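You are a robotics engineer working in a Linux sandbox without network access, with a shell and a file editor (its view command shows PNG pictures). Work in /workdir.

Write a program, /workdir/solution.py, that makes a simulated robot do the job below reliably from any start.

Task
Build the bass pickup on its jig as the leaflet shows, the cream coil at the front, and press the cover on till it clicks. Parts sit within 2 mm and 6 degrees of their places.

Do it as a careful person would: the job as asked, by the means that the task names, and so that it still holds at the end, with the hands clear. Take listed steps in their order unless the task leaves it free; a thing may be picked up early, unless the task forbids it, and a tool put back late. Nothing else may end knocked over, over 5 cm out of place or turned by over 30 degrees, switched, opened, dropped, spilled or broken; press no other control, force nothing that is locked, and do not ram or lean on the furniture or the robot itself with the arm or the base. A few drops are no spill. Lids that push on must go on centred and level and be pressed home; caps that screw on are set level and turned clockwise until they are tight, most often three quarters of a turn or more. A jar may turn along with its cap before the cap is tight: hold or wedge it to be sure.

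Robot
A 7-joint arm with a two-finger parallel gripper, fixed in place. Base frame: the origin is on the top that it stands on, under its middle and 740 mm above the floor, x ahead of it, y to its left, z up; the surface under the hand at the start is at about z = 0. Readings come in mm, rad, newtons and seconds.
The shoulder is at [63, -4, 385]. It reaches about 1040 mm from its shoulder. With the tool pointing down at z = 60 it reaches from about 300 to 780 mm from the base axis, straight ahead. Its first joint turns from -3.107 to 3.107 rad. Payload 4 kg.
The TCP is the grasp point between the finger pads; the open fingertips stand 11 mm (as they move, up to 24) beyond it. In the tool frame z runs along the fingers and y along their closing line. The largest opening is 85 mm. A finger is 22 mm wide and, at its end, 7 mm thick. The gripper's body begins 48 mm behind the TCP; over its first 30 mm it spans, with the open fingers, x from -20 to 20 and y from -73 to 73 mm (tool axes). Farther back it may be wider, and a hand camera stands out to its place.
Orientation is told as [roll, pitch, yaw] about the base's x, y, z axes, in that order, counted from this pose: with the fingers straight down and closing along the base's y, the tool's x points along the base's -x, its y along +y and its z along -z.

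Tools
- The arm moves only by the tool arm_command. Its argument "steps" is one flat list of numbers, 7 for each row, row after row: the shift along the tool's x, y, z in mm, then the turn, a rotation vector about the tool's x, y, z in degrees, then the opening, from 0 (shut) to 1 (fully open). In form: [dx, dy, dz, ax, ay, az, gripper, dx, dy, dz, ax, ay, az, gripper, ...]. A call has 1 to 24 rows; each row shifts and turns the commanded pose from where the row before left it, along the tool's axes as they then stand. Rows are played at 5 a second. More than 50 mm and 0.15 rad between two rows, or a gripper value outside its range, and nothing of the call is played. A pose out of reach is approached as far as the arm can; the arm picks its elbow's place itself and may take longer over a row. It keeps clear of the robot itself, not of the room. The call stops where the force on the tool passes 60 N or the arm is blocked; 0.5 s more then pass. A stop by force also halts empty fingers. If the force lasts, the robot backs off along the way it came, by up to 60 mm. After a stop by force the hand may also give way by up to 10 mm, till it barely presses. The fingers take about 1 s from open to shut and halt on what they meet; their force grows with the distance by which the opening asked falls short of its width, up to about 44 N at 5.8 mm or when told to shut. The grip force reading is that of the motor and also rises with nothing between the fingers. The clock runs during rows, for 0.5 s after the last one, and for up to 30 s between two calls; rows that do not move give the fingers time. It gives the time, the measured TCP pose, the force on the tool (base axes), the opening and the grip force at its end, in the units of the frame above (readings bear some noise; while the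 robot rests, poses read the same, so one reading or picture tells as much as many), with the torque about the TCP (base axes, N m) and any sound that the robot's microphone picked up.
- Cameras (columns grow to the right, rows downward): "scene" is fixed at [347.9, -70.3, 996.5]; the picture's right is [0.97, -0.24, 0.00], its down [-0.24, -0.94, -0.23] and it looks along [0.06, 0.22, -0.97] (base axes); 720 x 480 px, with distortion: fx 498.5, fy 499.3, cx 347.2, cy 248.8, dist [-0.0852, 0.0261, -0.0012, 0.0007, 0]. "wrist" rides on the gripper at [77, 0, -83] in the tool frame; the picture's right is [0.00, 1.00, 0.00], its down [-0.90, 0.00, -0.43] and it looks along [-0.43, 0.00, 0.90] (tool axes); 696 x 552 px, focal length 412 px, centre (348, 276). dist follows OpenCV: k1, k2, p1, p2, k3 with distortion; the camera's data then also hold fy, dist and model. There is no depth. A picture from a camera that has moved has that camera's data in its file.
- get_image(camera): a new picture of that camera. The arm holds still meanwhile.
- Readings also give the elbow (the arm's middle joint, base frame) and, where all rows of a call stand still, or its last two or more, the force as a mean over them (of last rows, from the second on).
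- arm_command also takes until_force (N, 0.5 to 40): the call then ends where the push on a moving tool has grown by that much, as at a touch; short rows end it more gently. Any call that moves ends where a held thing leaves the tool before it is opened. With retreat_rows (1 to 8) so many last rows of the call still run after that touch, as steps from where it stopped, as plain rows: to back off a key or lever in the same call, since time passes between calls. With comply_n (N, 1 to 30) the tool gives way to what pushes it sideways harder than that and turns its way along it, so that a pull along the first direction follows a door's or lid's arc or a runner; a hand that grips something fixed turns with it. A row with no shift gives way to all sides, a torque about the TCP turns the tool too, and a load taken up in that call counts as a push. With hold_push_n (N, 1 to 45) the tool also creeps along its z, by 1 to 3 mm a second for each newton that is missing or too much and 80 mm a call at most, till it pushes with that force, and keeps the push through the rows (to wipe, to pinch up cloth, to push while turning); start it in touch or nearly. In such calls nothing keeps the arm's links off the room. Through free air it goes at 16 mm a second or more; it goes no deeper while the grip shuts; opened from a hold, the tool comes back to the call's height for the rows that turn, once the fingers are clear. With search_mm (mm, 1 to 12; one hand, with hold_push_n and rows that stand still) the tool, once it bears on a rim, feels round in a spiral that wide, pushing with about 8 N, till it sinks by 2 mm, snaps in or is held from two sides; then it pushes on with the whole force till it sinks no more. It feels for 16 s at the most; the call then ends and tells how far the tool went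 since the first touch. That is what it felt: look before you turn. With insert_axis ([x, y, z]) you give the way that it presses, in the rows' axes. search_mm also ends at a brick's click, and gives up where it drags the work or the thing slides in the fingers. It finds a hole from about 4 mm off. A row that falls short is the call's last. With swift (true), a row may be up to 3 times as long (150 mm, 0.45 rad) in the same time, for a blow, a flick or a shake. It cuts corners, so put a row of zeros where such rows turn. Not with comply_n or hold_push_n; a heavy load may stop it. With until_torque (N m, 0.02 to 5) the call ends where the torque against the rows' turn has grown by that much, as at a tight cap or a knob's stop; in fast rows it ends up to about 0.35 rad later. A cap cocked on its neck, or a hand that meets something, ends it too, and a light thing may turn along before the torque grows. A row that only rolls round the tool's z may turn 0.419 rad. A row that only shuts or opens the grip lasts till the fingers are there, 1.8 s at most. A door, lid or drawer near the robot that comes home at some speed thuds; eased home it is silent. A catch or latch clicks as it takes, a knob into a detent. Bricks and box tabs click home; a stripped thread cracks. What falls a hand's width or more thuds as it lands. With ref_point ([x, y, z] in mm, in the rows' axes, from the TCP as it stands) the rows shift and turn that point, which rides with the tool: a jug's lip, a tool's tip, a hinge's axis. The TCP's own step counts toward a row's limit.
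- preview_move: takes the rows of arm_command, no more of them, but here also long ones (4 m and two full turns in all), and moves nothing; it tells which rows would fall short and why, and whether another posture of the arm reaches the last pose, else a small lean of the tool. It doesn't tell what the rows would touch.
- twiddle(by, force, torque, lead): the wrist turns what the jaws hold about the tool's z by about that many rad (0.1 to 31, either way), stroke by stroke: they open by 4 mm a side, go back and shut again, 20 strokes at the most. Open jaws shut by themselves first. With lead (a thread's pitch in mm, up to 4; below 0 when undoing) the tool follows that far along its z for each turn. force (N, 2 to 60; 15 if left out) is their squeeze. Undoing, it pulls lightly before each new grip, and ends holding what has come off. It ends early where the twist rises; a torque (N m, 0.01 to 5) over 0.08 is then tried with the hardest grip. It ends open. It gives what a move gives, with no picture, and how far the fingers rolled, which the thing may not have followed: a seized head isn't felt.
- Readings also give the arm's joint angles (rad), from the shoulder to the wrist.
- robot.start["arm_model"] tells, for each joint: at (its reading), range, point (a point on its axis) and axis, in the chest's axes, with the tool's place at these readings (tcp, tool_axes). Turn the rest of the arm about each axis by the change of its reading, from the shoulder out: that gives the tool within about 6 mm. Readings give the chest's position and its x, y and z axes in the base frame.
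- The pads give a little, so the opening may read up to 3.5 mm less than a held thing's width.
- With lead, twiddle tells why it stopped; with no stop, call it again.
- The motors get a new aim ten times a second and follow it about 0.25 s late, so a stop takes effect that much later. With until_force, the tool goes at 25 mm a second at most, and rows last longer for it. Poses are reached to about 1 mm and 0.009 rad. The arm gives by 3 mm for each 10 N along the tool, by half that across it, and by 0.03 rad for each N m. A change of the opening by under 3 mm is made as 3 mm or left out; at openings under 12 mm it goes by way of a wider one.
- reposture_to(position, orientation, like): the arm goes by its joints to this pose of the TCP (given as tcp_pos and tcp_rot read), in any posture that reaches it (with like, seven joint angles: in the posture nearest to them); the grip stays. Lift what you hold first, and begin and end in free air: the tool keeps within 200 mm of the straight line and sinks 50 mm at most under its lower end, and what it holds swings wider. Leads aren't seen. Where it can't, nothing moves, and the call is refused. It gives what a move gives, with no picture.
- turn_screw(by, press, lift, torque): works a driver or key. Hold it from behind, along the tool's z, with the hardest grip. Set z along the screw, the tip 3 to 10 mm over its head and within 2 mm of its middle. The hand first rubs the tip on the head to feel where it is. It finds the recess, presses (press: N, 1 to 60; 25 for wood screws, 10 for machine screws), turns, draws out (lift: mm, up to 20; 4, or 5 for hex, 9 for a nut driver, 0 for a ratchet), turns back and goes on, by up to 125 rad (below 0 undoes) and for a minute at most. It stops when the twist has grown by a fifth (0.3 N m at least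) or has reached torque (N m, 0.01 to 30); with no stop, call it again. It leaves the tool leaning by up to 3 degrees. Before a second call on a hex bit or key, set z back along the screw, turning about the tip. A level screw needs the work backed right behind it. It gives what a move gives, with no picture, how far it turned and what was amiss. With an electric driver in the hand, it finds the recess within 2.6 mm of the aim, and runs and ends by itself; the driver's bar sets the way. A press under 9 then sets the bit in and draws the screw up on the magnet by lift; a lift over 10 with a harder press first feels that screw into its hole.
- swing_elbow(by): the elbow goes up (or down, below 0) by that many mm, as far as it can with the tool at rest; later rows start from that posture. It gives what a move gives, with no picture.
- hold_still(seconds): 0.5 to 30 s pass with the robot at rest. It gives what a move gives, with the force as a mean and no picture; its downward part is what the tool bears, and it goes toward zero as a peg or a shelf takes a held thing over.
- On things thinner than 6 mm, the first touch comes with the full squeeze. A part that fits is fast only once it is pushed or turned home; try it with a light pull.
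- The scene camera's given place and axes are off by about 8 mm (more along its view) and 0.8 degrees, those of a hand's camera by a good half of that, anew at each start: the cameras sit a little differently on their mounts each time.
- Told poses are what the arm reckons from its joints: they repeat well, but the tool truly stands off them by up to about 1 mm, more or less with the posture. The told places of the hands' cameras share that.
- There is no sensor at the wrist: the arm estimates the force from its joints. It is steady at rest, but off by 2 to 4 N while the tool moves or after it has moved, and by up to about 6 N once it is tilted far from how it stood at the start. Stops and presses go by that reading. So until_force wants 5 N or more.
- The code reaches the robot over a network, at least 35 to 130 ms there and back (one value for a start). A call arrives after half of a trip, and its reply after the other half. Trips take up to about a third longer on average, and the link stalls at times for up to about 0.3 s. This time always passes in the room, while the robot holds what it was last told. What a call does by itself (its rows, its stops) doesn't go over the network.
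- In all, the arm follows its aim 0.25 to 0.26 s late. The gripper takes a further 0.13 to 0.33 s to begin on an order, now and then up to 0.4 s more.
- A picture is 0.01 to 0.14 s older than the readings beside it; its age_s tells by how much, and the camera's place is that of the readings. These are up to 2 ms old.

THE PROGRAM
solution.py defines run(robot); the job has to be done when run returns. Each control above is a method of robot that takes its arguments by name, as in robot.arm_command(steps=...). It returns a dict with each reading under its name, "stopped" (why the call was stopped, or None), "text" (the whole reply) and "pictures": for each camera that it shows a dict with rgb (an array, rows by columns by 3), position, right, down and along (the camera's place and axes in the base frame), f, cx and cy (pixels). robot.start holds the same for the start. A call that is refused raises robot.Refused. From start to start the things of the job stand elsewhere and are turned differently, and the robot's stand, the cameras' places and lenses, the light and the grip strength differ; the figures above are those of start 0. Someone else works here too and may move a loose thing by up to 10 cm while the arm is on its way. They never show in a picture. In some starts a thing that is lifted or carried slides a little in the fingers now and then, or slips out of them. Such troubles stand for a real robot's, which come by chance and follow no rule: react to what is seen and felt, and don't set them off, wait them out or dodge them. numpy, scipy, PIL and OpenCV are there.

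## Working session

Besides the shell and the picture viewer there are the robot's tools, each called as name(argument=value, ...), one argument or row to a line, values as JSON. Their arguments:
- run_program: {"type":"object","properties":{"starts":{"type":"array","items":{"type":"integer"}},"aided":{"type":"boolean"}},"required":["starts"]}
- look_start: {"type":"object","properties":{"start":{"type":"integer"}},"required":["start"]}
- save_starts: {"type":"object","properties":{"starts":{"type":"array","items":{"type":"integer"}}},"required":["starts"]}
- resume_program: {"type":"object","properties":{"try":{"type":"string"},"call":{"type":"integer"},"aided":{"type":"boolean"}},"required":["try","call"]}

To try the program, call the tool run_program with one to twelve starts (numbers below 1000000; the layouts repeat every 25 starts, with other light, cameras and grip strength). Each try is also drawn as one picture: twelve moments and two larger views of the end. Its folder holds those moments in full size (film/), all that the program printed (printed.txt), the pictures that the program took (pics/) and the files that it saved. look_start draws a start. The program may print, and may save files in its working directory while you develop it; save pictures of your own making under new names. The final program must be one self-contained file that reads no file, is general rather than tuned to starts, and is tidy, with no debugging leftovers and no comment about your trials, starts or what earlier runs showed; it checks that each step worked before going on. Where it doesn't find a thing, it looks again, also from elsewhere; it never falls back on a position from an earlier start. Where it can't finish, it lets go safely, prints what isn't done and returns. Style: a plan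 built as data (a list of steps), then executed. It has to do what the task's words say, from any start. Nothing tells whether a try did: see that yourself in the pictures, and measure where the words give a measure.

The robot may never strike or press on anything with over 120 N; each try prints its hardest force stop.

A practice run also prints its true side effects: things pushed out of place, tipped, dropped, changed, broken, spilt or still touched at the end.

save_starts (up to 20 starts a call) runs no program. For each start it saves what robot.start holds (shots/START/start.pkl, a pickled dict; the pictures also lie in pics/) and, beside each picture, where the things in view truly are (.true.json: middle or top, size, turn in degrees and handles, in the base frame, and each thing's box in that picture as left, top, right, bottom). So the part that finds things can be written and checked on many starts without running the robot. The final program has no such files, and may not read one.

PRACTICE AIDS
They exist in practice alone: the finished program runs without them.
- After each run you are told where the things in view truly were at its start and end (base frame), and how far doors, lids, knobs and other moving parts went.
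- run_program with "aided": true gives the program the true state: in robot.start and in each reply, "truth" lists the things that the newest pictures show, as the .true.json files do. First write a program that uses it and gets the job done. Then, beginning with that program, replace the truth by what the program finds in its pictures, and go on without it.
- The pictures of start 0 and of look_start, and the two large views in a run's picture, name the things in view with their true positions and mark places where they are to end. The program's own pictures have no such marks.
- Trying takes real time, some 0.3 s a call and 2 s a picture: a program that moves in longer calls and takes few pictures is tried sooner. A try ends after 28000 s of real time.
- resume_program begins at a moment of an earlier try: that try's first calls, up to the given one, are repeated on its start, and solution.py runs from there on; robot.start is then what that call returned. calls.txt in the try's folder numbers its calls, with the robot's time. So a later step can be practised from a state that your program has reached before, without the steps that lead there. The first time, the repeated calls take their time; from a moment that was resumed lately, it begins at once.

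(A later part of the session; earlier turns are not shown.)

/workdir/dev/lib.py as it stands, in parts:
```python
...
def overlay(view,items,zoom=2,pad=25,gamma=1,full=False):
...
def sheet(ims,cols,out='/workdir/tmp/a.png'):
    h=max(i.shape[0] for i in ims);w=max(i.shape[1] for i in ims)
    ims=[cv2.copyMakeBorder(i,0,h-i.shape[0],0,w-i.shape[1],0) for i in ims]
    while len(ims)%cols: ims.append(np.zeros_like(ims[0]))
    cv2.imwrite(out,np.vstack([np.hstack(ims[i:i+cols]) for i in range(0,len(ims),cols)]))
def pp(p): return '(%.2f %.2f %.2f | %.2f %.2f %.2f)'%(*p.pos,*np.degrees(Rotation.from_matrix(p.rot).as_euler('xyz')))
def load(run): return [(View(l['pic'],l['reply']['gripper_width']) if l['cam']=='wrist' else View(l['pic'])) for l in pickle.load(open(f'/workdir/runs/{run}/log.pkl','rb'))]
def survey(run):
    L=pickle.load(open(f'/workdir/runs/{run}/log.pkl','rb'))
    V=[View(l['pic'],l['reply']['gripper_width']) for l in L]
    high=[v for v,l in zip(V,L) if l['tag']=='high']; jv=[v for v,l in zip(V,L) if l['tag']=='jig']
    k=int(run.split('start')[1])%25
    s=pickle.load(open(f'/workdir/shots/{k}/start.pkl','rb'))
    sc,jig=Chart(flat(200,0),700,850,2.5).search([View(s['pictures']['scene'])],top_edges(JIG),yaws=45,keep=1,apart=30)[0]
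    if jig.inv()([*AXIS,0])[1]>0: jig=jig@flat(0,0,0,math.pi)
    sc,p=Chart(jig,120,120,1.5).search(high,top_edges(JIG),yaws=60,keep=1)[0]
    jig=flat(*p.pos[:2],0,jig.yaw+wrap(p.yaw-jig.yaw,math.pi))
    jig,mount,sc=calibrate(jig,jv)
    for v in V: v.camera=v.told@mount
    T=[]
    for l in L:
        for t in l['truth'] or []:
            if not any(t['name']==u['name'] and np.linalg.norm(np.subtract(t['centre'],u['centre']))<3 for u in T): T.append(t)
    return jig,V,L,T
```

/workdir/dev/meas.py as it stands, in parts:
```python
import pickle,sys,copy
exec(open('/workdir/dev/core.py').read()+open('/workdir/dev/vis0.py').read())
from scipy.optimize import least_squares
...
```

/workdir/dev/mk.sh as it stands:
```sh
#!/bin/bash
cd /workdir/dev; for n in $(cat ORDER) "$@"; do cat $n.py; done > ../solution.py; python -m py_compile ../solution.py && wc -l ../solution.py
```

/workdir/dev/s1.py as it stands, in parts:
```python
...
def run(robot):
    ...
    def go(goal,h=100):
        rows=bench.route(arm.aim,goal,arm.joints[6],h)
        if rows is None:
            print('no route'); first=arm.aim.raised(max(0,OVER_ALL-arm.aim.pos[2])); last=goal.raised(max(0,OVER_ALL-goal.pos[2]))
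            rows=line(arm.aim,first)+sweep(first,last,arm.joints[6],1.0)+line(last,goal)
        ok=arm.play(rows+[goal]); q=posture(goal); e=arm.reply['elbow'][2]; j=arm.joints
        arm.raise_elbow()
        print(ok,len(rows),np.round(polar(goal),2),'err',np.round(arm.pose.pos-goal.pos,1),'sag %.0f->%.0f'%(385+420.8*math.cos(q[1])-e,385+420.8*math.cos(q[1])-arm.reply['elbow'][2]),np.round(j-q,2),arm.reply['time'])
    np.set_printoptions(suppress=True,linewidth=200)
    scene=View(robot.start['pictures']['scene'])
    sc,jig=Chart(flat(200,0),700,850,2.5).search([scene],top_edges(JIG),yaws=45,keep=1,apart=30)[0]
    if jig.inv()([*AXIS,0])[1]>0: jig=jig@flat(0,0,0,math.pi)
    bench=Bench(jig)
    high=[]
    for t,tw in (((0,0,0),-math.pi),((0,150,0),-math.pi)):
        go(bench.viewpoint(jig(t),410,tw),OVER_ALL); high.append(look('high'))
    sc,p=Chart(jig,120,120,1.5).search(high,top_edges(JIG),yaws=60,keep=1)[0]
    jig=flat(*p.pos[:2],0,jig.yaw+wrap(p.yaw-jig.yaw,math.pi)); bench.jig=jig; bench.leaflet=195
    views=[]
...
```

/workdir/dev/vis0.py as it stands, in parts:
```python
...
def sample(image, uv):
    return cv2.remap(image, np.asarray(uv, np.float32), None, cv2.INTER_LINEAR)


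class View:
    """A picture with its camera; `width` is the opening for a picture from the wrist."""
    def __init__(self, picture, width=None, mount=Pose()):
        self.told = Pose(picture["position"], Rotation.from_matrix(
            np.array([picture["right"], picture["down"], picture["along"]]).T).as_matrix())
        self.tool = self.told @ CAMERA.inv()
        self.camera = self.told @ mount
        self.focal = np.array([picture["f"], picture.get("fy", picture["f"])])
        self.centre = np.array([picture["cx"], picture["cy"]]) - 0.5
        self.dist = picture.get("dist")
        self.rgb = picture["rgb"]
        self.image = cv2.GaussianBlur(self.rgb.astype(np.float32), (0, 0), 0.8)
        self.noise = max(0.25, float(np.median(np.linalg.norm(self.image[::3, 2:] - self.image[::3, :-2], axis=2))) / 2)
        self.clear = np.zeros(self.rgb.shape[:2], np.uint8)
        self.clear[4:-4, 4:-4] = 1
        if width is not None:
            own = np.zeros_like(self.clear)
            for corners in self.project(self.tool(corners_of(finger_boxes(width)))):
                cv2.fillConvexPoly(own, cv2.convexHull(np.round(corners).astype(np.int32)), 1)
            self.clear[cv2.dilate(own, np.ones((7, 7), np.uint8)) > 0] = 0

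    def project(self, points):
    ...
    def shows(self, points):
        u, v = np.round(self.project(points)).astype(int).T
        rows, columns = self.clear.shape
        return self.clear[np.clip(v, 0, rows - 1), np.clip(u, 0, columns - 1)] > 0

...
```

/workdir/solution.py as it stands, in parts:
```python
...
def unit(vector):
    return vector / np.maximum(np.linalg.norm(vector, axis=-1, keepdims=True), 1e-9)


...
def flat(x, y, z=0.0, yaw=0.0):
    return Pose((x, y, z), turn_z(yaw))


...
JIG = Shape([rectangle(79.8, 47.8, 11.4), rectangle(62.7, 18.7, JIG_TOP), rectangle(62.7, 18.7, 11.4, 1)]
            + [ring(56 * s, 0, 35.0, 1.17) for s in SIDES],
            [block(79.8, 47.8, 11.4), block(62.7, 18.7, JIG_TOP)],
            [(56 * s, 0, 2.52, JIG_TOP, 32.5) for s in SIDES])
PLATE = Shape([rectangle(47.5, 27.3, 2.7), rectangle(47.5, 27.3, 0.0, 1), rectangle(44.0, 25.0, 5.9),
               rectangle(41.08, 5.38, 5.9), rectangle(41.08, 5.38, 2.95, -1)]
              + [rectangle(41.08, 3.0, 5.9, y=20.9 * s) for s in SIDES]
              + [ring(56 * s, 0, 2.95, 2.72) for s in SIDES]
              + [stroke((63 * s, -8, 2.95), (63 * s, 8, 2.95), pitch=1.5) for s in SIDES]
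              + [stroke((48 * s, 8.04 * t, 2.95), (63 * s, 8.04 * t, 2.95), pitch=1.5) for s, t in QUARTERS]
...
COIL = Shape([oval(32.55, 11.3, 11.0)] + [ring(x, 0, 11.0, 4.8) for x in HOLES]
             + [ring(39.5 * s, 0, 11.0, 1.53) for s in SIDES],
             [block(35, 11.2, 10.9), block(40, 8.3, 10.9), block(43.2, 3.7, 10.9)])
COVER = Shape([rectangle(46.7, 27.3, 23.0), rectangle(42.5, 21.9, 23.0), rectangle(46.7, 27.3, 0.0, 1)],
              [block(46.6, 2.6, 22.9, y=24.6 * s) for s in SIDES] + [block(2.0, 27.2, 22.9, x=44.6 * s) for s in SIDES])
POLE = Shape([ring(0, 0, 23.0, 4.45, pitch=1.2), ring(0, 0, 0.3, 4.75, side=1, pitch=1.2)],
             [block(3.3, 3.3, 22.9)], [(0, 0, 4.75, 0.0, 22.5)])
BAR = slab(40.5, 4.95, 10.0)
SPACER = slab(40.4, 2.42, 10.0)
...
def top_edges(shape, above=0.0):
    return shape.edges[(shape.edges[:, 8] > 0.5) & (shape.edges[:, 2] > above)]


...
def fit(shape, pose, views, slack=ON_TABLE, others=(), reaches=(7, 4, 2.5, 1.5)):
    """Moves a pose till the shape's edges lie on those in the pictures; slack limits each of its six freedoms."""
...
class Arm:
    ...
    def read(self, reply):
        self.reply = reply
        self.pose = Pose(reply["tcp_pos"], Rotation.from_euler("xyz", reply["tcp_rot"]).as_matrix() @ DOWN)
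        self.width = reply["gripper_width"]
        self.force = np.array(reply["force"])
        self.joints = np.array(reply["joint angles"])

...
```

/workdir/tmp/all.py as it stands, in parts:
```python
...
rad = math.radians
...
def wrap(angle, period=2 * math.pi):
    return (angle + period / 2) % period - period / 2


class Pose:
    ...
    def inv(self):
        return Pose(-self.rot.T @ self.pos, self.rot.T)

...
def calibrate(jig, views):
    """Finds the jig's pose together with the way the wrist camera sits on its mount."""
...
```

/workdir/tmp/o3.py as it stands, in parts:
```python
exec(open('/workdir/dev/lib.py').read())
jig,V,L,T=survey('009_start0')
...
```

View /workdir/tmp/a.png

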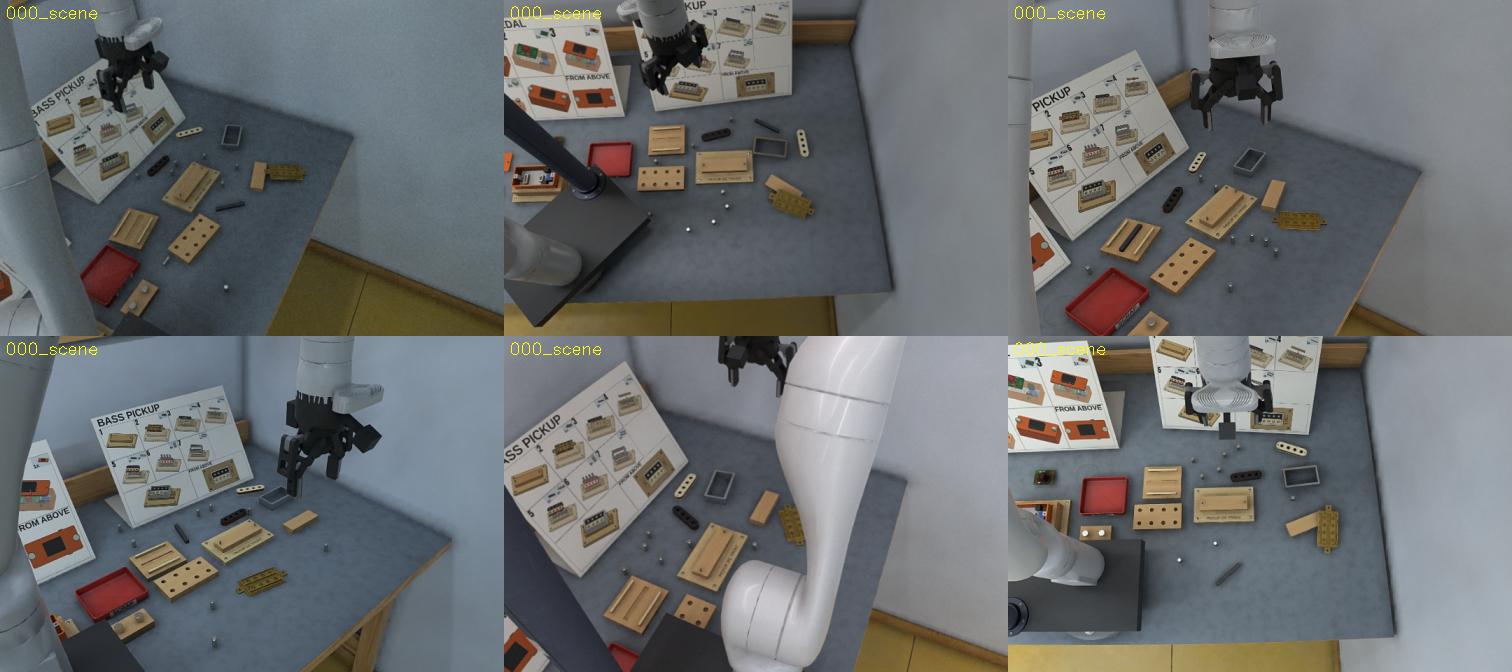

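```bash
cd /workdir
cat > dev/vis1.py <<'E'


# ---------------------------------------------------------------- searching pictures

LEVEL = 3.0


class Chart:
    """A level grid of cells about a frame, on which a set of pictures is laid out."""

    def __init__(self, views, frame, half_x, half_y, cell):
        self.frame, self.cell = frame, cell
        x, y = np.meshgrid(np.arange(-half_x, half_x, cell), np.arange(-half_y, half_y, cell))
        self.ground = frame(np.dstack([x, y, 0 * x]))
        self.size = x.shape
        self.padded = [cv2.getOptimalDFTSize(n + int(90 / cell)) for n in self.size]
        self.views = views
        self.spectra = {}

    def blend(self, z, layer_of):
        """The mean, over the pictures as they would lie at height z, of a layer made from each; steep views count most."""
        total, weights = 0.0, np.full(self.size, 1e-3, np.float32)
        points = (self.ground + (0, 0, z)).astype(np.float32)
        for view in self.views:
            uv = view.project(points).astype(np.float32)
            seen = cv2.erode(cv2.remap(view.clear, uv, None, cv2.INTER_NEAREST), None) > 0
            if seen.any():
                weight = seen * np.clip(unit(view.camera.pos - points)[..., 2] - 0.35, 0, 1) ** 2
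                total = total + weight * layer_of(view, sample(view.image, uv), seen)
                weights += weight
        return total / weights

    @staticmethod
    def edge_layer(view, image, seen):
        """Edges as complex numbers of twice their direction, near 1 in size where they are clear."""
        gx, gy = cv2.Sobel(image, -1, 1, 0), cv2.Sobel(image, -1, 0, 1)
        xx, yy, xy = (np.einsum("ijk,ijk->ij", a, b) for a, b in ((gx, gx), (gy, gy), (gx, gy)))
        return (yy - xx - 2j * xy) / (xx + yy + 12 * np.median((xx + yy)[seen]) + 1)

    def spectrum(self, level):
        if level not in self.spectra:
            field = np.zeros(self.size) + self.blend(level * LEVEL, self.edge_layer)
            self.spectra[level] = fft.fft2(field.astype(np.complex64), self.padded)
        return self.spectra[level]

    def search(self, shape, heights=(0.0,), yaws=45, keep=1, apart=10.0):
        """Scores and level poses, with the foot at one of the heights, at which the shape's top edges are best seen."""
        edges = shape.edges[shape.edges[:, 8] > 0.5]
        levels = np.round(edges[:, 2] / LEVEL).astype(int)
        best, best_yaw, best_z = np.zeros((3,) + self.size)
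        for yaw in np.arange(yaws) * math.pi / yaws:
            place = (edges[:, 0] + 1j * edges[:, 1]) * np.exp(1j * yaw) / self.cell
            cells = np.round([place.imag, place.real]).astype(int)
            doubled = ((edges[:, 3] + 1j * edges[:, 4]) * np.exp(1j * yaw)) ** 2 / len(edges)
            patterns = {}
            for level in set(levels):
                pattern = np.zeros(self.padded, np.complex64)
                np.add.at(pattern, tuple(cells[:, levels == level]), doubled[levels == level])
                patterns[level] = fft.fft2(pattern).conj()
            for z in heights:
                product = sum(self.spectrum(level + round(z / LEVEL)) * pattern for level, pattern in patterns.items())
                score = fft.ifft2(product).real[:self.size[0], :self.size[1]]
                better = score > best
                best[better], best_yaw[better], best_z[better] = score[better], yaw, z
        peaks = np.argwhere((best == ndimage.maximum_filter(best, int(2 * apart / self.cell) | 1)) & (best > 0.05))
        return [(best[cell], flat(*self.ground[cell][:2], best_z[cell], self.frame.yaw + best_yaw[cell]))
                for cell in sorted(map(tuple, peaks), key=lambda cell: -best[cell])[:keep]]
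E
python - <<'E'
s=open('/workdir/dev/lib.py').read()
s=s.replace("Chart(flat(200,0),700,850,2.5).search([View(s['pictures']['scene'])],top_edges(JIG),yaws=45,keep=1,apart=30)[0]","Chart([View(s['pictures']['scene'])],flat(200,0),700,850,2.5).search(JIG)[0]")
s=s.replace("Chart(jig,120,120,1.5).search(high,top_edges(JIG),yaws=60,keep=1)[0]","Chart(high,jig,120,120,1.5).search(JIG,yaws=60)[0]")
open('/workdir/dev/lib.py','w').write(s)
s=open('/workdir/dev/s1.py').read()
s=s.replace("Chart(flat(200,0),700,850,2.5).search([scene],top_edges(JIG),yaws=45,keep=1,apart=30)[0]","Chart([scene],flat(200,0),700,850,2.5).search(JIG)[0]")
s=s.replace("Chart(jig,120,120,1.5).search(high,top_edges(JIG),yaws=60,keep=1)[0]","Chart(high,jig,120,120,1.5).search(JIG,yaws=60)[0]")
s=s.replace("        print(ok,len(rows)","        if not ok or 385+420.8*math.cos(q[1])-arm.reply['elbow'][2]>25: print(ok,len(rows)")
open('/workdir/dev/s1.py','w').write(s)
v=open('/workdir/dev/vis0.py').read()
v=v.replace('''        self.clear = np.zeros(self.rgb.shape[:2], np.uint8)
''','''        self.clear = np.zeros(self.rgb.shape[:2], np.uint8)
''')
open('/workdir/dev/vis0.py','w').write(v)
E
dev/mk.sh s1
cat > tmp/d1.py <<'E'
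exec(open('/workdir/dev/lib.py').read())
for run in sys.argv[1:]:
    jig,V,L,T=survey(run)
    sv=[v for v,l in zip(V,L) if l['tag']=='survey']
    t=time.time()
    ch=Chart(sv,flat(*jig.pos[:2],0,jig.yaw),340,240,1.5)
    for name,sh,hs,yaws,keep in (('pole',POLE,(0,9,15),1,14),('coil',COIL,(0,),45,4),('bar',BAR,(0,9),45,4),('spacer',SPACER,(0,9),45,5),('cover',COVER,(0,),45,2),('plate',PLATE,(0,9,15),45,3)):
        print(name)
        for sc,p in ch.search(sh,hs,yaws,keep,8):
            vs=sorted([v for v in sv if v.shows(p.pos[None])[0]],key=lambda v:np.linalg.norm(v.camera.pos-p.pos))[:4]
            q,s2=fit(sh,p,vs,np.array([20,20,2,.002,.002,.3]),reaches=(4,2.5,1.5))
            near=min(T,key=lambda t:np.linalg.norm(q.pos[:2]-t['centre'][:2]))
            print('  %.2f %.2f'%(sc,s2),pp(q),near['name'],np.round(np.linalg.norm(q.pos[:2]-near['centre'][:2]),1))
    print(time.time()-t)
E
python tmp/d1.py 009_start0
```

```text
618 ../solution.py
pole
  0.88 0.56 (343.25 94.07 0.27 | 0.01 0.00 -0.15) pole piece 1.3
  0.84 0.54 (292.50 152.93 0.58 | -0.00 0.01 -0.15) pole piece 1.5
  0.83 0.55 (303.88 313.65 -0.50 | -0.00 0.01 -0.15) pole piece 2.0
  0.82 0.41 (474.98 385.33 -0.54 | 0.00 0.00 -0.15) pole piece 2.0
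  0.81 0.58 (273.78 106.21 0.41 | -0.00 0.01 -0.15) pole piece 0.8
  0.80 0.52 (312.04 387.90 -0.14 | 0.01 0.00 -0.15) pole piece 2.0
  0.78 0.58 (258.45 321.95 0.59 | -0.01 0.00 -0.15) pole piece 1.7
  0.76 0.46 (365.87 389.26 -0.77 | 0.01 0.00 -0.15) pole piece 1.9
  0.69 0.36 (590.65 157.33 0.40 | -0.00 0.00 -0.15) pickup base plate 14.5
  0.65 0.38 (584.99 187.11 -0.01 | -0.00 0.00 -0.15) pickup base plate 30.7
  0.63 0.29 (473.58 453.11 0.05 | 0.00 0.00 -0.15) pole piece 68.1
  0.61 0.28 (458.25 455.50 0.06 | 0.00 -0.00 -0.15) pole piece 72.0
  0.60 0.31 (442.94 457.22 0.44 | 0.00 -0.00 -0.15) pole piece 78.2
  0.51 0.26 (96.33 223.37 8.08 | 0.00 -0.00 -0.15) pole block 53.1
coil
  0.86 0.64 (495.63 333.42 0.53 | 0.01 -0.02 1.06) cream coil 1.7
  0.66 0.72 (390.70 322.09 0.09 | -0.01 -0.01 36.06) black coil 1.7
  0.53 0.45 (514.66 334.08 -0.20 | 0.01 -0.00 1.23) cream coil 20.7
  0.52 0.39 (476.51 333.06 0.52 | 0.01 -0.00 0.99) cream coil 17.5
bar
  0.83 0.46 (132.56 379.87 9.26 | -0.00 0.00 7.98) maple spacer 7.9
  0.82 0.53 (143.73 307.55 10.41 | 0.00 -0.00 7.90) maple spacer 2.7
  0.77 0.51 (143.14 298.08 1.95 | -0.00 0.00 7.90) maple spacer 6.9
  0.69 0.40 (450.56 435.52 8.96 | -0.00 0.00 171.67) pole piece 55.3
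spacer
  0.96 0.72 (144.16 305.19 9.28 | -0.01 -0.01 7.89) maple spacer 1.2
  0.95 0.78 (134.70 372.70 9.27 | 0.02 -0.00 7.98) maple spacer 1.8
  0.79 0.51 (457.75 427.81 7.98 | -0.00 0.01 173.93) pole piece 45.4
  0.79 0.56 (486.87 424.64 8.23 | -0.00 0.00 173.80) pole piece 42.0
  0.78 0.51 (469.05 426.59 8.03 | -0.00 0.01 173.92) pole piece 41.8
cover
  0.91 0.74 (519.01 270.99 0.47 | 0.04 0.03 171.36) pickup cover 2.0
  0.47 0.31 (604.00 161.80 -0.10 | 0.00 0.01 152.04) pickup base plate 1.2
plate
  0.41 0.36 (604.73 162.30 14.70 | 0.00 -0.02 151.82) pickup base plate 1.0
  0.38 0.23 (519.53 274.33 17.41 | 0.02 0.04 171.29) pickup cover 4.2
  0.33 0.24 (130.39 359.56 9.88 | -0.04 0.03 7.81) maple spacer 12.7
6.321374893188477
```

run_program(
  starts=[2,21,19,9,1],
  aided=true,
)

```text
start 2: the program ran to its end; ended at 62 s after 47 calls; force stops 0; side effects: none; picture: runs/010_start2/film.png
truly, at the start (base frame, mm): pickup base plate middle [13.0, -687.0, 18.0], turned 31.0 degrees; ceramic bar middle [101.0, -507.0, 5.0], turned 42.0 degrees; maple spacer middle [254.0, -335.0, 14.0], turned -81.0 degrees; cream coil middle [360.0, -708.0, 6.0], turned -131.0 degrees; maple spacer middle [321.0, -324.0, 14.0], turned -81.0 degrees; black coil middle [364.0, -543.0, 6.0], turned -96.0 degrees; pole piece middle [-4.0, -292.0, 12.0], turned 144.0 degrees; pole piece middle [257.0, -633.0, 12.0], turned -131.0 degrees; pole piece middle [150.0, -639.0, 12.0], turned 67.0 degrees; pole piece middle [308.0, -533.0, 12.0], turned -103.0 degrees; pole piece middle [162.0, -290.0, 5.0], turned -180.0 degrees; pole piece middle [389.0, -476.0, 12.0], turned -49.0 degrees; pole piece middle [318.0, -569.0, 12.0], turned -164.0 degrees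; pole piece middle [155.0, -562.0, 12.0], turned 159.0 degrees; pickup cover middle [223.0, -746.0, 12.0], turned -70.0 degrees; slotted block middle [288.0, -329.0, 6.0], turned -81.0 degrees
truly, at the end (base frame, mm): pickup base plate middle [13.0, -687.0, 18.0], turned 31.0 degrees; ceramic bar middle [101.0, -507.0, 5.0], turned 42.0 degrees; maple spacer middle [254.0, -335.0, 14.0], turned -81.0 degrees; cream coil middle [360.0, -708.0, 6.0], turned -131.0 degrees; black coil middle [364.0, -543.0, 6.0], turned -96.0 degrees; pole piece middle [-4.0, -292.0, 12.0], turned 144.0 degrees; pole piece middle [257.0, -633.0, 12.0], turned -131.0 degrees; pole piece middle [150.0, -639.0, 12.0], turned 67.0 degrees; pole piece middle [308.0, -533.0, 12.0], turned -103.0 degrees; pole piece middle [162.0, -290.0, 5.0], turned -180.0 degrees; pole piece middle [318.0, -569.0, 12.0], turned -164.0 degrees; pole piece middle [155.0, -562.0, 12.0], turned 159.0 degrees; pickup cover middle [223.0, -746.0, 12.0], turned -70.0 degrees; plate block middle [77.0, -637.0, 8.0], turned -72.0 degrees; pole block middle [132.0, -376.0, 8.0], turned -97.0 degrees
jig [ 230.03353345 -520.69628535   -0.04303474] -90.20557677111877 0.843469298290425 [ 2.13049356 -4.78338996 -6.04533053]

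start 21: the program ran to its end; ended at 63 s after 48 calls; force stops 0; side effects: none; picture: runs/010_start21/film.png
truly, at the start (base frame, mm): pickup base plate middle [344.0, 501.0, 21.0], turned 20.0 degrees; ceramic bar middle [133.0, 641.0, 5.0], turned -166.0 degrees; maple spacer middle [-23.0, 382.0, 14.0], turned 46.0 degrees; cream coil middle [248.0, 667.0, 6.0], turned 140.0 degrees; maple spacer middle [-72.0, 429.0, 14.0], turned 46.0 degrees; black coil middle [45.0, 516.0, 6.0], turned 58.0 degrees; pole piece middle [222.0, 380.0, 12.0], turned 132.0 degrees; pole piece middle [191.0, 266.0, 12.0], turned 92.0 degrees; pole piece middle [24.0, 444.0, 12.0], turned 132.0 degrees; pole piece middle [45.0, 580.0, 12.0], turned 75.0 degrees; pole piece middle [185.0, 402.0, 12.0], turned -61.0 degrees; pole piece middle [85.0, 225.0, 12.0], turned -100.0 degrees; pole piece middle [225.0, 326.0, 12.0], turned -94.0 degrees; pole piece middle [-17.0, 338.0, 12.0], turned 33.0 degrees; pickup cover middle [191.0, 588.0, 12.0], turned -145.0 degrees; slotted block middle [-47.0, 406.0, 6.0], turned 46.0 degrees
truly, at the end (base frame, mm): pickup base plate middle [344.0, 501.0, 21.0], turned 20.0 degrees; cream coil middle [248.0, 667.0, 6.0], turned 140.0 degrees; black coil middle [45.0, 516.0, 6.0], turned 58.0 degrees; pole piece middle [222.0, 380.0, 12.0], turned 132.0 degrees; pole piece middle [191.0, 266.0, 12.0], turned 92.0 degrees; pole piece middle [185.0, 402.0, 12.0], turned -61.0 degrees; pole piece middle [225.0, 326.0, 12.0], turned -94.0 degrees; pickup cover middle [191.0, 588.0, 12.0], turned -145.0 degrees; plate block middle [299.0, 523.0, 8.0], turned 10.0 degrees
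jig [133.23050335 459.55447011   0.05891043] 44.89658370664791 0.8680005858081369 [-1.74140574 -0.9023425   6.11429458]

start 19: the program ran to its end; ended at 62 s after 47 calls; force stops 0; side effects: none; picture: runs/010_start19/film.png
truly, at the start (base frame, mm): pickup base plate middle [855.0, -357.0, 20.0], turned 111.0 degrees; ceramic bar middle [426.0, -311.0, 5.0], turned -179.0 degrees; maple spacer middle [511.0, -118.0, 14.0], turned -44.0 degrees; cream coil middle [839.0, -310.0, 6.0], turned -65.0 degrees; maple spacer middle [559.0, -70.0, 14.0], turned -44.0 degrees; black coil middle [734.0, -253.0, 6.0], turned -55.0 degrees; pole piece middle [730.0, -174.0, 12.0], turned -44.0 degrees; pole piece middle [483.0, -344.0, 12.0], turned 166.0 degrees; pole piece middle [704.0, -139.0, 12.0], turned 103.0 degrees; pole piece middle [690.0, -190.0, 12.0], turned 64.0 degrees; pole piece middle [358.0, -263.0, 12.0], turned 40.0 degrees; pole piece middle [626.0, -151.0, 12.0], turned -28.0 degrees; pole piece middle [520.0, -365.0, 12.0], turned 163.0 degrees; pole piece middle [650.0, -187.0, 12.0], turned -102.0 degrees; pickup cover middle [745.0, -394.0, 12.0], turned -53.0 degrees
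truly, at the end (base frame, mm): pickup base plate middle [855.0, -357.0, 20.0], turned 111.0 degrees; ceramic bar middle [426.0, -311.0, 5.0], turned -179.0 degrees; maple spacer middle [511.0, -118.0, 14.0], turned -44.0 degrees; cream coil middle [839.0, -310.0, 6.0], turned -65.0 degrees; maple spacer middle [559.0, -70.0, 14.0], turned -44.0 degrees; black coil middle [734.0, -253.0, 6.0], turned -55.0 degrees; pole piece middle [730.0, -174.0, 12.0], turned -44.0 degrees; pole piece middle [704.0, -139.0, 12.0], turned 103.0 degrees; pole piece middle [690.0, -190.0, 12.0], turned 64.0 degrees; pole piece middle [358.0, -263.0, 12.0], turned 40.0 degrees; pole piece middle [626.0, -151.0, 12.0], turned -28.0 degrees; pole piece middle [650.0, -187.0, 12.0], turned -102.0 degrees; pickup cover middle [745.0, -394.0, 12.0], turned -53.0 degrees; plate block middle [689.0, -435.0, 8.0], turned -45.0 degrees; pole block middle [455.0, -173.0, 8.0], turned -45.0 degrees
True 15 [ -0.49 623.79 117.72  -0.01   0.26  -2.34] err [-0.  -0.5 -0. ] sag 25->25 [-0.14  0.07 -0.65 -0.03  0.6   0.07 -0.19] 22.2
jig [ 599.914789   -274.1470575    -0.87600476] -45.49076615455777 0.8633329002305613 [ 1.07151647  3.29425854 -4.01457832]

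start 9: the program ran to its end; ended at 60 s after 46 calls; force stops 0; side effects: none; picture: runs/010_start9/film.png
truly, at the start (base frame, mm): pickup base plate middle [359.0, 99.0, 10.0], turned 180.0 degrees; ceramic bar middle [317.0, 51.0, 5.0], turned 7.0 degrees; maple spacer middle [134.0, 290.0, 14.0], turned 1.0 degrees; cream coil middle [450.0, 337.0, 6.0], turned -13.0 degrees; maple spacer middle [132.0, 358.0, 14.0], turned 1.0 degrees; black coil middle [365.0, 347.0, 6.0], turned -75.0 degrees; pole piece middle [284.0, 397.0, 12.0], turned 38.0 degrees; pole piece middle [152.0, 325.0, 21.0], turned 65.0 degrees; pole piece middle [302.0, 366.0, 12.0], turned -47.0 degrees; pole piece middle [438.0, 232.0, 12.0], turned 142.0 degrees; pole piece middle [466.0, 385.0, 12.0], turned -102.0 degrees; pole piece middle [138.0, 264.0, 12.0], turned -81.0 degrees; pole piece middle [460.0, 335.0, 12.0], turned -42.0 degrees; pole piece middle [215.0, 327.0, 12.0], turned -135.0 degrees; pickup cover middle [527.0, 241.0, 12.0], turned 0.0 degrees; plate block middle [495.0, 180.0, 8.0], turned 0.0 degrees
truly, at the end (base frame, mm): pickup base plate middle [359.0, 99.0, 10.0], turned 180.0 degrees; ceramic bar middle [317.0, 51.0, 5.0], turned 7.0 degrees; maple spacer middle [134.0, 290.0, 14.0], turned 1.0 degrees; cream coil middle [450.0, 337.0, 6.0], turned -13.0 degrees; maple spacer middle [132.0, 358.0, 14.0], turned 1.0 degrees; black coil middle [365.0, 347.0, 6.0], turned -75.0 degrees; pole piece middle [284.0, 397.0, 12.0], turned 38.0 degrees; pole piece middle [152.0, 325.0, 21.0], turned 65.0 degrees; pole piece middle [302.0, 366.0, 12.0], turned -47.0 degrees; pole piece middle [438.0, 232.0, 12.0], turned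 142.0 degrees; pole piece middle [466.0, 385.0, 12.0], turned -102.0 degrees; pole piece middle [138.0, 264.0, 12.0], turned -81.0 degrees; pole piece middle [460.0, 335.0, 12.0], turned -42.0 degrees; pole piece middle [215.0, 327.0, 12.0], turned -135.0 degrees; pickup cover middle [527.0, 241.0, 12.0], turned 0.0 degrees; plate block middle [495.0, 180.0, 8.0], turned 0.0 degrees
jig [321.01506331 230.48635439   0.73651733] 0.3377992876164434 0.8842555075136257 [-3.31048971  0.1258382   3.68130224]

start 1: the program ran to its end; ended at 62 s after 47 calls; force stops 0; side effects: none; picture: runs/010_start1/film.png
truly, at the start (base frame, mm): pickup base plate middle [741.0, -537.0, 20.0], turned -64.0 degrees; ceramic bar middle [569.0, -55.0, 14.0], turned -59.0 degrees; maple spacer middle [540.0, -73.0, 14.0], turned -59.0 degrees; cream coil middle [825.0, -323.0, 6.0], turned -18.0 degrees; maple spacer middle [598.0, -38.0, 14.0], turned -59.0 degrees; black coil middle [745.0, -252.0, 6.0], turned -64.0 degrees; pole piece middle [626.0, -144.0, 12.0], turned -81.0 degrees; pole piece middle [416.0, -265.0, 12.0], turned 110.0 degrees; pole piece middle [460.0, -284.0, 12.0], turned 24.0 degrees; pole piece middle [647.0, -179.0, 12.0], turned -70.0 degrees; pole piece middle [657.0, -224.0, 12.0], turned 115.0 degrees; pole piece middle [538.0, 35.0, 12.0], turned 72.0 degrees; pole piece middle [492.0, -115.0, 12.0], turned -65.0 degrees; pole piece middle [363.0, -131.0, 12.0], turned -11.0 degrees; pickup cover middle [749.0, -380.0, 12.0], turned -57.0 degrees; slotted block middle [569.0, -55.0, 6.0], turned -59.0 degrees
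truly, at the end (base frame, mm): pickup base plate middle [741.0, -537.0, 20.0], turned -64.0 degrees; ceramic bar middle [569.0, -55.0, 14.0], turned -59.0 degrees; maple spacer middle [540.0, -73.0, 14.0], turned -59.0 degrees; cream coil middle [825.0, -323.0, 6.0], turned -18.0 degrees; maple spacer middle [598.0, -38.0, 14.0], turned -59.0 degrees; black coil middle [745.0, -252.0, 6.0], turned -64.0 degrees; pole piece middle [626.0, -144.0, 12.0], turned -81.0 degrees; pole piece middle [416.0, -265.0, 12.0], turned 110.0 degrees; pole piece middle [460.0, -284.0, 12.0], turned 24.0 degrees; pole piece middle [647.0, -179.0, 12.0], turned -70.0 degrees; pole piece middle [657.0, -224.0, 12.0], turned 115.0 degrees; pole piece middle [492.0, -115.0, 12.0], turned -65.0 degrees; pole piece middle [363.0, -131.0, 12.0], turned -11.0 degrees; pickup cover middle [749.0, -380.0, 12.0], turned -57.0 degrees; plate block middle [689.0, -473.0, 8.0], turned -31.0 degrees; pole block middle [455.0, -173.0, 8.0], turned -45.0 degrees
no route
jig [ 599.93475391 -274.94480973    0.52791836] -43.69817526014334 0.7389552131286106 [-0.01814286 -2.03100535 -3.78345184]
```

```bash
cd /workdir && cat > tmp/k1.py <<'E'
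exec(open('/workdir/dev/lib.py').read())
run='010_start1'
L=pickle.load(open(f'/workdir/runs/{run}/log.pkl','rb'))
V=[View(l['pic'],l['reply']['gripper_width']) for l in L]
high=V[:2]; jv=V[2:8]
p=Chart(high,flat(600,-275,0,rad(-45)),120,120,1.5).search(JIG,yaws=60)[0]; print(p[0],pp(p[1]))
jig=flat(*p[1].pos[:2],0,rad(-45)+wrap(p[1].yaw-rad(-45),math.pi))
j,m,sc=calibrate(jig,jv); print(pp(j),pp(m),sc)
sheet([overlay(v,[(JIG,j)],1.3) for v in jv],3)
for k in range(3):
    for v in jv: v.camera=v.told
    j,m,sc=calibrate(flat(*j.pos[:2],0,rad(-45)),jv); print(pp(j),pp(m),sc)
E
python tmp/k1.py
```

```text
0.8403398394584656 (595.76 -272.88 0.00 | 0.00 0.00 -45.00)
(599.93 -274.94 0.53 | 0.01 0.04 -43.70) (-0.01 -2.03 -3.78 | 0.25 0.29 -1.16) 0.7388813124627692
(599.93 -274.94 0.53 | 0.01 0.04 -43.70) (-0.01 -2.03 -3.79 | 0.25 0.29 -1.16) 0.7388066837804848
(599.93 -274.94 0.53 | 0.01 0.04 -43.70) (-0.02 -2.03 -3.78 | 0.25 0.29 -1.16) 0.7388262321867056
(599.93 -274.94 0.53 | 0.01 0.04 -43.70) (-0.02 -2.03 -3.78 | 0.25 0.29 -1.16) 0.7388711652798635
```

View /workdir/tmp/a.png

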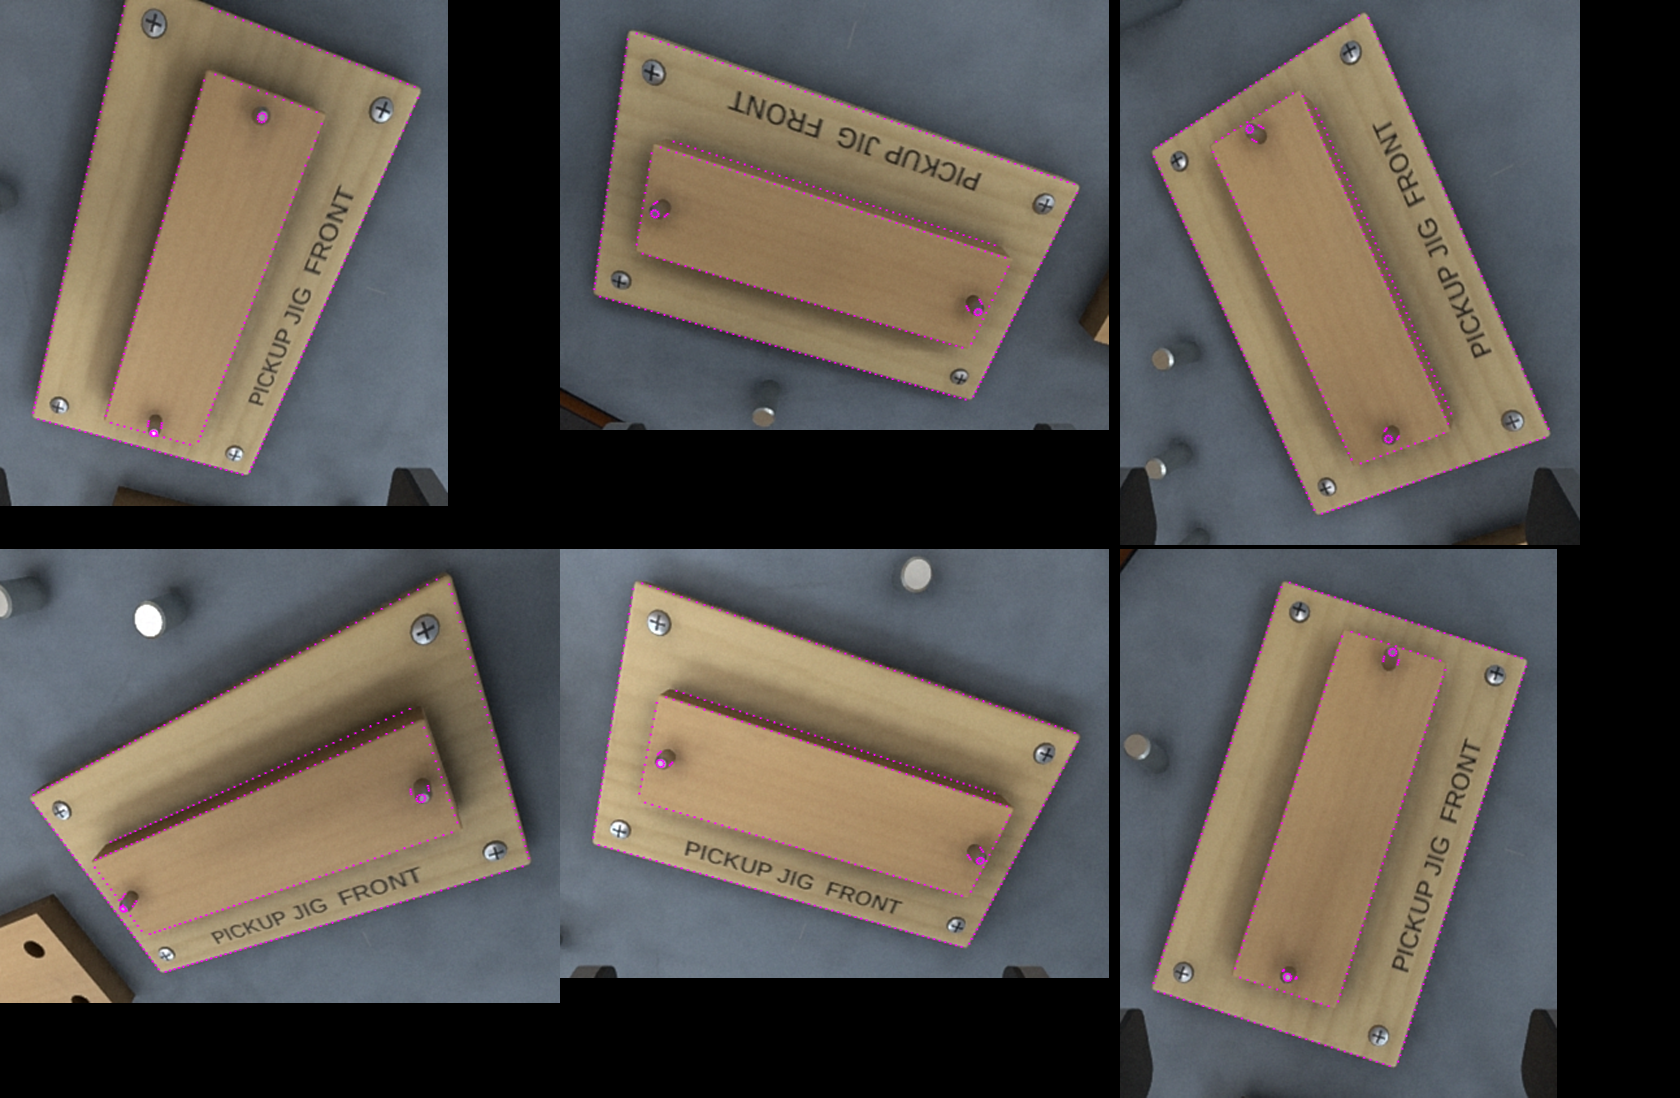

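```bash
cd /workdir && cat > tmp/k2.py <<'E'
exec(open('/workdir/dev/lib.py').read())
for run in sorted(os.listdir('/workdir/runs')):
    if run[:3] not in('009','010'): continue
    jig,V,L,T=survey(run); m=V[0].told.inv()@V[0].camera
    print(run,pp(jig),pp(m))
    vs=[v for v in V if v.shows(jig.pos[None])[0]]
    for v in vs: v.camera=v.told
    j,m,sc=calibrate(flat(*jig.pos[:2],0,jig.yaw),vs); print('   all   ',pp(j),pp(m),round(sc,2),len(vs))
    d=np.array([(lambda q:np.r_[q.pos,math.degrees(q.yaw)])(j.inv()@fit(JIG,j,[v],np.array([20,20,5,.002,.002,.3]))[0]) for v in V[2:8]])
    print('   close views x',d[:,0],'y',d[:,1],'z',d[:,2],'yaw',d[:,3])
E
python tmp/k2.py
```

```text
009_start0 (321.40 229.85 0.57 | 0.04 -0.07 -0.15) (-1.43 1.54 -0.52 | 0.01 0.06 0.02)
   all    (321.32 229.84 0.14 | -0.04 -0.02 -0.01) (-1.36 0.73 -0.30 | -0.17 0.08 -0.13) 0.81 19
   close views x [ 0.15  0.44 -0.09 -0.09  0.25 -0.08] y [-0.13 -0.2   0.07 -0.01  0.1  -0.18] z [ 0.17  0.36  0.23 -0.    0.17  0.31] yaw [ 0.02 -0.   -0.03  0.02  0.01 -0.03]
009_start14 (635.65 -310.19 -0.25 | -0.04 -0.03 -45.01) (1.33 -2.55 0.88 | -0.03 -0.28 -0.16)
   all    (635.61 -310.17 -0.13 | -0.01 0.03 -44.92) (1.63 -2.83 0.67 | -0.13 -0.36 -0.26) 0.83 15
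   close views x [ 0.01  0.03  0.06  0.1  -0.01 -0.13] y [ 0.05 -0.19  0.1   0.02  0.04 -0.01] z [0.12 0.16 0.26 0.08 0.03 0.  ] yaw [ 0.02 -0.    0.02 -0.02  0.   -0.01]
010_start1 (599.93 -274.94 0.53 | 0.01 0.04 -43.70) (-0.02 -2.03 -3.78 | 0.25 0.29 -1.16)
   all    (600.00 -275.08 0.32 | 0.09 0.08 -45.00) (0.84 -2.16 -3.43 | 0.27 -0.12 0.03) 0.78 16
   close views x [ 0.34 -0.16 -0.18  0.49  0.02 -0.03] y [-0.01 -0.54  0.11 -0.12 -0.03  0.3 ] z [ 0.03 -0.05  0.    0.1  -0.07 -0.15] yaw [ 0.02  0.01  0.07 -0.08 -0.01  0.1 ]
010_start19 (599.91 -274.15 -0.88 | 0.03 0.13 -45.49) (1.07 3.29 -4.01 | -0.26 -0.40 0.52)
   all    (599.90 -274.18 -0.94 | 0.04 0.12 -45.02) (0.54 2.74 -3.82 | -0.40 -0.19 0.10) 0.87 15
   close views x [-0.09 -0.15  0.19 -0.05  0.06  0.23] y [ 0.14  0.01  0.03  0.13 -0.1  -0.17] z [-0.06 -0.12 -0.29  0.12 -0.23 -0.74] yaw [ 0.03 -0.03 -0.05  0.1   0.02 -0.04]
010_start2 (230.03 -520.70 -0.04 | 0.05 0.07 -90.21) (2.13 -4.78 -6.05 | 0.22 -0.27 0.12)
   all    (230.03 -520.66 0.06 | 0.00 0.05 -90.03) (2.07 -4.71 -6.17 | 0.22 -0.23 -0.05) 0.85 18
   close views x [ 0.26 -0.01 -0.02  0.13 -0.09  0.21] y [ 0.26  0.07 -0.11  0.01  0.01 -0.08] z [ 0.26  0.01  0.14  0.09  0.   -0.41] yaw [ 0.02 -0.01 -0.02  0.02  0.02 -0.02]
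010_start21 (133.23 459.55 0.06 | 0.02 -0.02 44.90) (-1.74 -0.90 6.11 | -0.68 -0.11 0.21)
   all    (133.23 459.55 0.07 | 0.01 -0.03 44.98) (-1.88 -0.98 6.11 | -0.71 -0.06 0.13) 0.85 17
   close views x [ 0.03 -0.01  0.09  0.16 -0.   -0.01] y [-0.03 -0.09  0.11  0.11 -0.02 -0.07] z [-0.1   0.27 -0.18  0.22 -0.11 -0.08] yaw [ 0.03 -0.   -0.02 -0.02 -0.01 -0.  ]
010_start9 (321.02 230.49 0.74 | 0.07 -0.04 0.34) (-3.31 0.13 3.68 | 0.31 0.46 -0.46)
   all    (320.99 230.51 0.78 | 0.09 -0.08 -0.01) (-2.87 0.02 3.75 | 0.29 0.30 -0.15) 0.86 19
   close views x [ 0.3   0.03 -0.05  0.14 -0.1  -0.31] y [-0.08 -0.03 -0.   -0.2   0.03  0.01] z [-0.38  0.02 -0.19 -0.17 -0.07 -0.58] yaw [ 0.03 -0.01 -0.01 -0.   -0.01 -0.  ]
```

```bash
cd /workdir && python - <<'E'
s=open('/workdir/dev/lib.py').read()
s=s.replace("""    jig,mount,sc=calibrate(jig,jv)
""","""    jig,mount,sc=calibrate(jig,[v for v in V if v.shows(jig.pos[None])[0]])
""")
open('/workdir/dev/lib.py','w').write(s)
E
cat > tmp/c2.py <<'E'
exec(open('/workdir/dev/lib.py').read())
def tint(rgb):
    L=np.log(rgb+6); return np.stack([L[...,0]-L[...,1],L[...,1]-L[...,2],L.mean(-1)],-1)
R={}
for run in sorted(os.listdir('/workdir/runs')):
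    if run[:3] not in('009','010'): continue
    jig,V,L,T=survey(run); sv=V[8:]
    G=jig(np.mgrid[-250:300:10,-150:170:10,0:1].reshape(3,-1).T)
    tab=[np.median(tint(sample(v.image,v.project(G[v.shows(G)])[None]))[0],0) for v in sv]
    t0=np.median(tab,0); print(run,t0,np.std(tab,0))
    T.append(dict(name='jigboard',centre=jig((0,36,6)),yaw=math.degrees(jig.yaw),size=[100,8,11],foot_top_z=[0,11.4]))
    T.append(dict(name='tray',centre=jig((-333,30,6)),yaw=math.degrees(jig.yaw),size=[100,80,11],foot_top_z=[0,3]))
    for t in T:
        if t['name'] in('leaflet','thumb screw','pickup cover'): continue
        sz=t['size']; z=t['foot_top_z'][1] if 'plate' not in t['name'] or 'block' in t['name'] else t['centre'][2]-5
        P=flat(*t['centre'][:2],z,rad(t['yaw']))(np.array([(x*sz[0],y*sz[1],0) for x in np.linspace(-.3,.3,9) for y in (-.2,0,.2)]))
        vs=sorted([k for k,v in enumerate(sv) if v.shows(P).all()],key=lambda k:np.linalg.norm(sv[k].camera.pos-P[13]))[:4]
        if not vs: continue
        c=np.array([np.median(tint(sample(sv[k].image,sv[k].project(P)[None]))[0],0)-np.r_[t0[:2],tab[k][2]] for k in vs])
        R.setdefault(t['name'],[]).append(np.median(c,0))
for n,c in R.items(): c=np.array(c); print(n,len(c),c.min(0),np.median(c,0),c.max(0))
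E
python tmp/c2.py
```

```text
009_start0 [-0.07  0.01  4.61] [0.03 0.03 0.06]
009_start14 [-0.09 -0.08  4.8 ] [0.01 0.01 0.08]
010_start1 [-0.08 -0.08  4.68] [0.01 0.   0.09]
010_start19 [-0.02  0.01  4.66] [0.01 0.01 0.09]
010_start2 [-0.11 -0.08  4.59] [0.01 0.01 0.09]
010_start21 [-0.1  -0.05  4.49] [0.01 0.   0.09]
010_start9 [-0.06 -0.06  4.55] [0.04 0.03 0.06]
pickup base plate 7 [ 0.21  0.64 -0.53] [ 0.24  0.68 -0.26] [0.26 0.72 0.38]
ceramic bar 7 [ 0.04  0.01 -0.5 ] [ 0.04  0.02 -0.43] [ 0.05  0.02 -0.36]
maple spacer 14 [0.15 0.27 0.43] [0.16 0.29 0.52] [0.16 0.3  0.68]
cream coil 7 [ 0.1   0.2  -0.21] [0.1  0.22 0.52] [0.25 0.68 0.54]
black coil 7 [ 0.06  0.04 -0.82] [ 0.07  0.05 -0.68] [ 0.09  0.06 -0.37]
pole piece 56 [ 0.02  0.03 -0.47] [0.06 0.09 0.58] [0.12 0.15 0.91]
pole block 7 [0.24 0.35 0.09] [0.26 0.37 0.24] [0.28 0.38 0.36]
slotted block 7 [0.24 0.36 0.17] [0.25 0.36 0.24] [0.27 0.38 0.43]
plate block 7 [0.24 0.35 0.1 ] [0.26 0.37 0.24] [0.26 0.38 0.31]
jigboard 7 [0.18 0.33 0.31] [0.19 0.35 0.33] [0.2  0.35 0.39]
tray 7 [ 0.82  0.08 -0.27] [ 0.87  0.09 -0.21] [0.93 0.1  0.15]
scrap tray 1 [ 0.82  0.09 -0.26] [ 0.82  0.09 -0.26] [ 0.82  0.09 -0.26]
```

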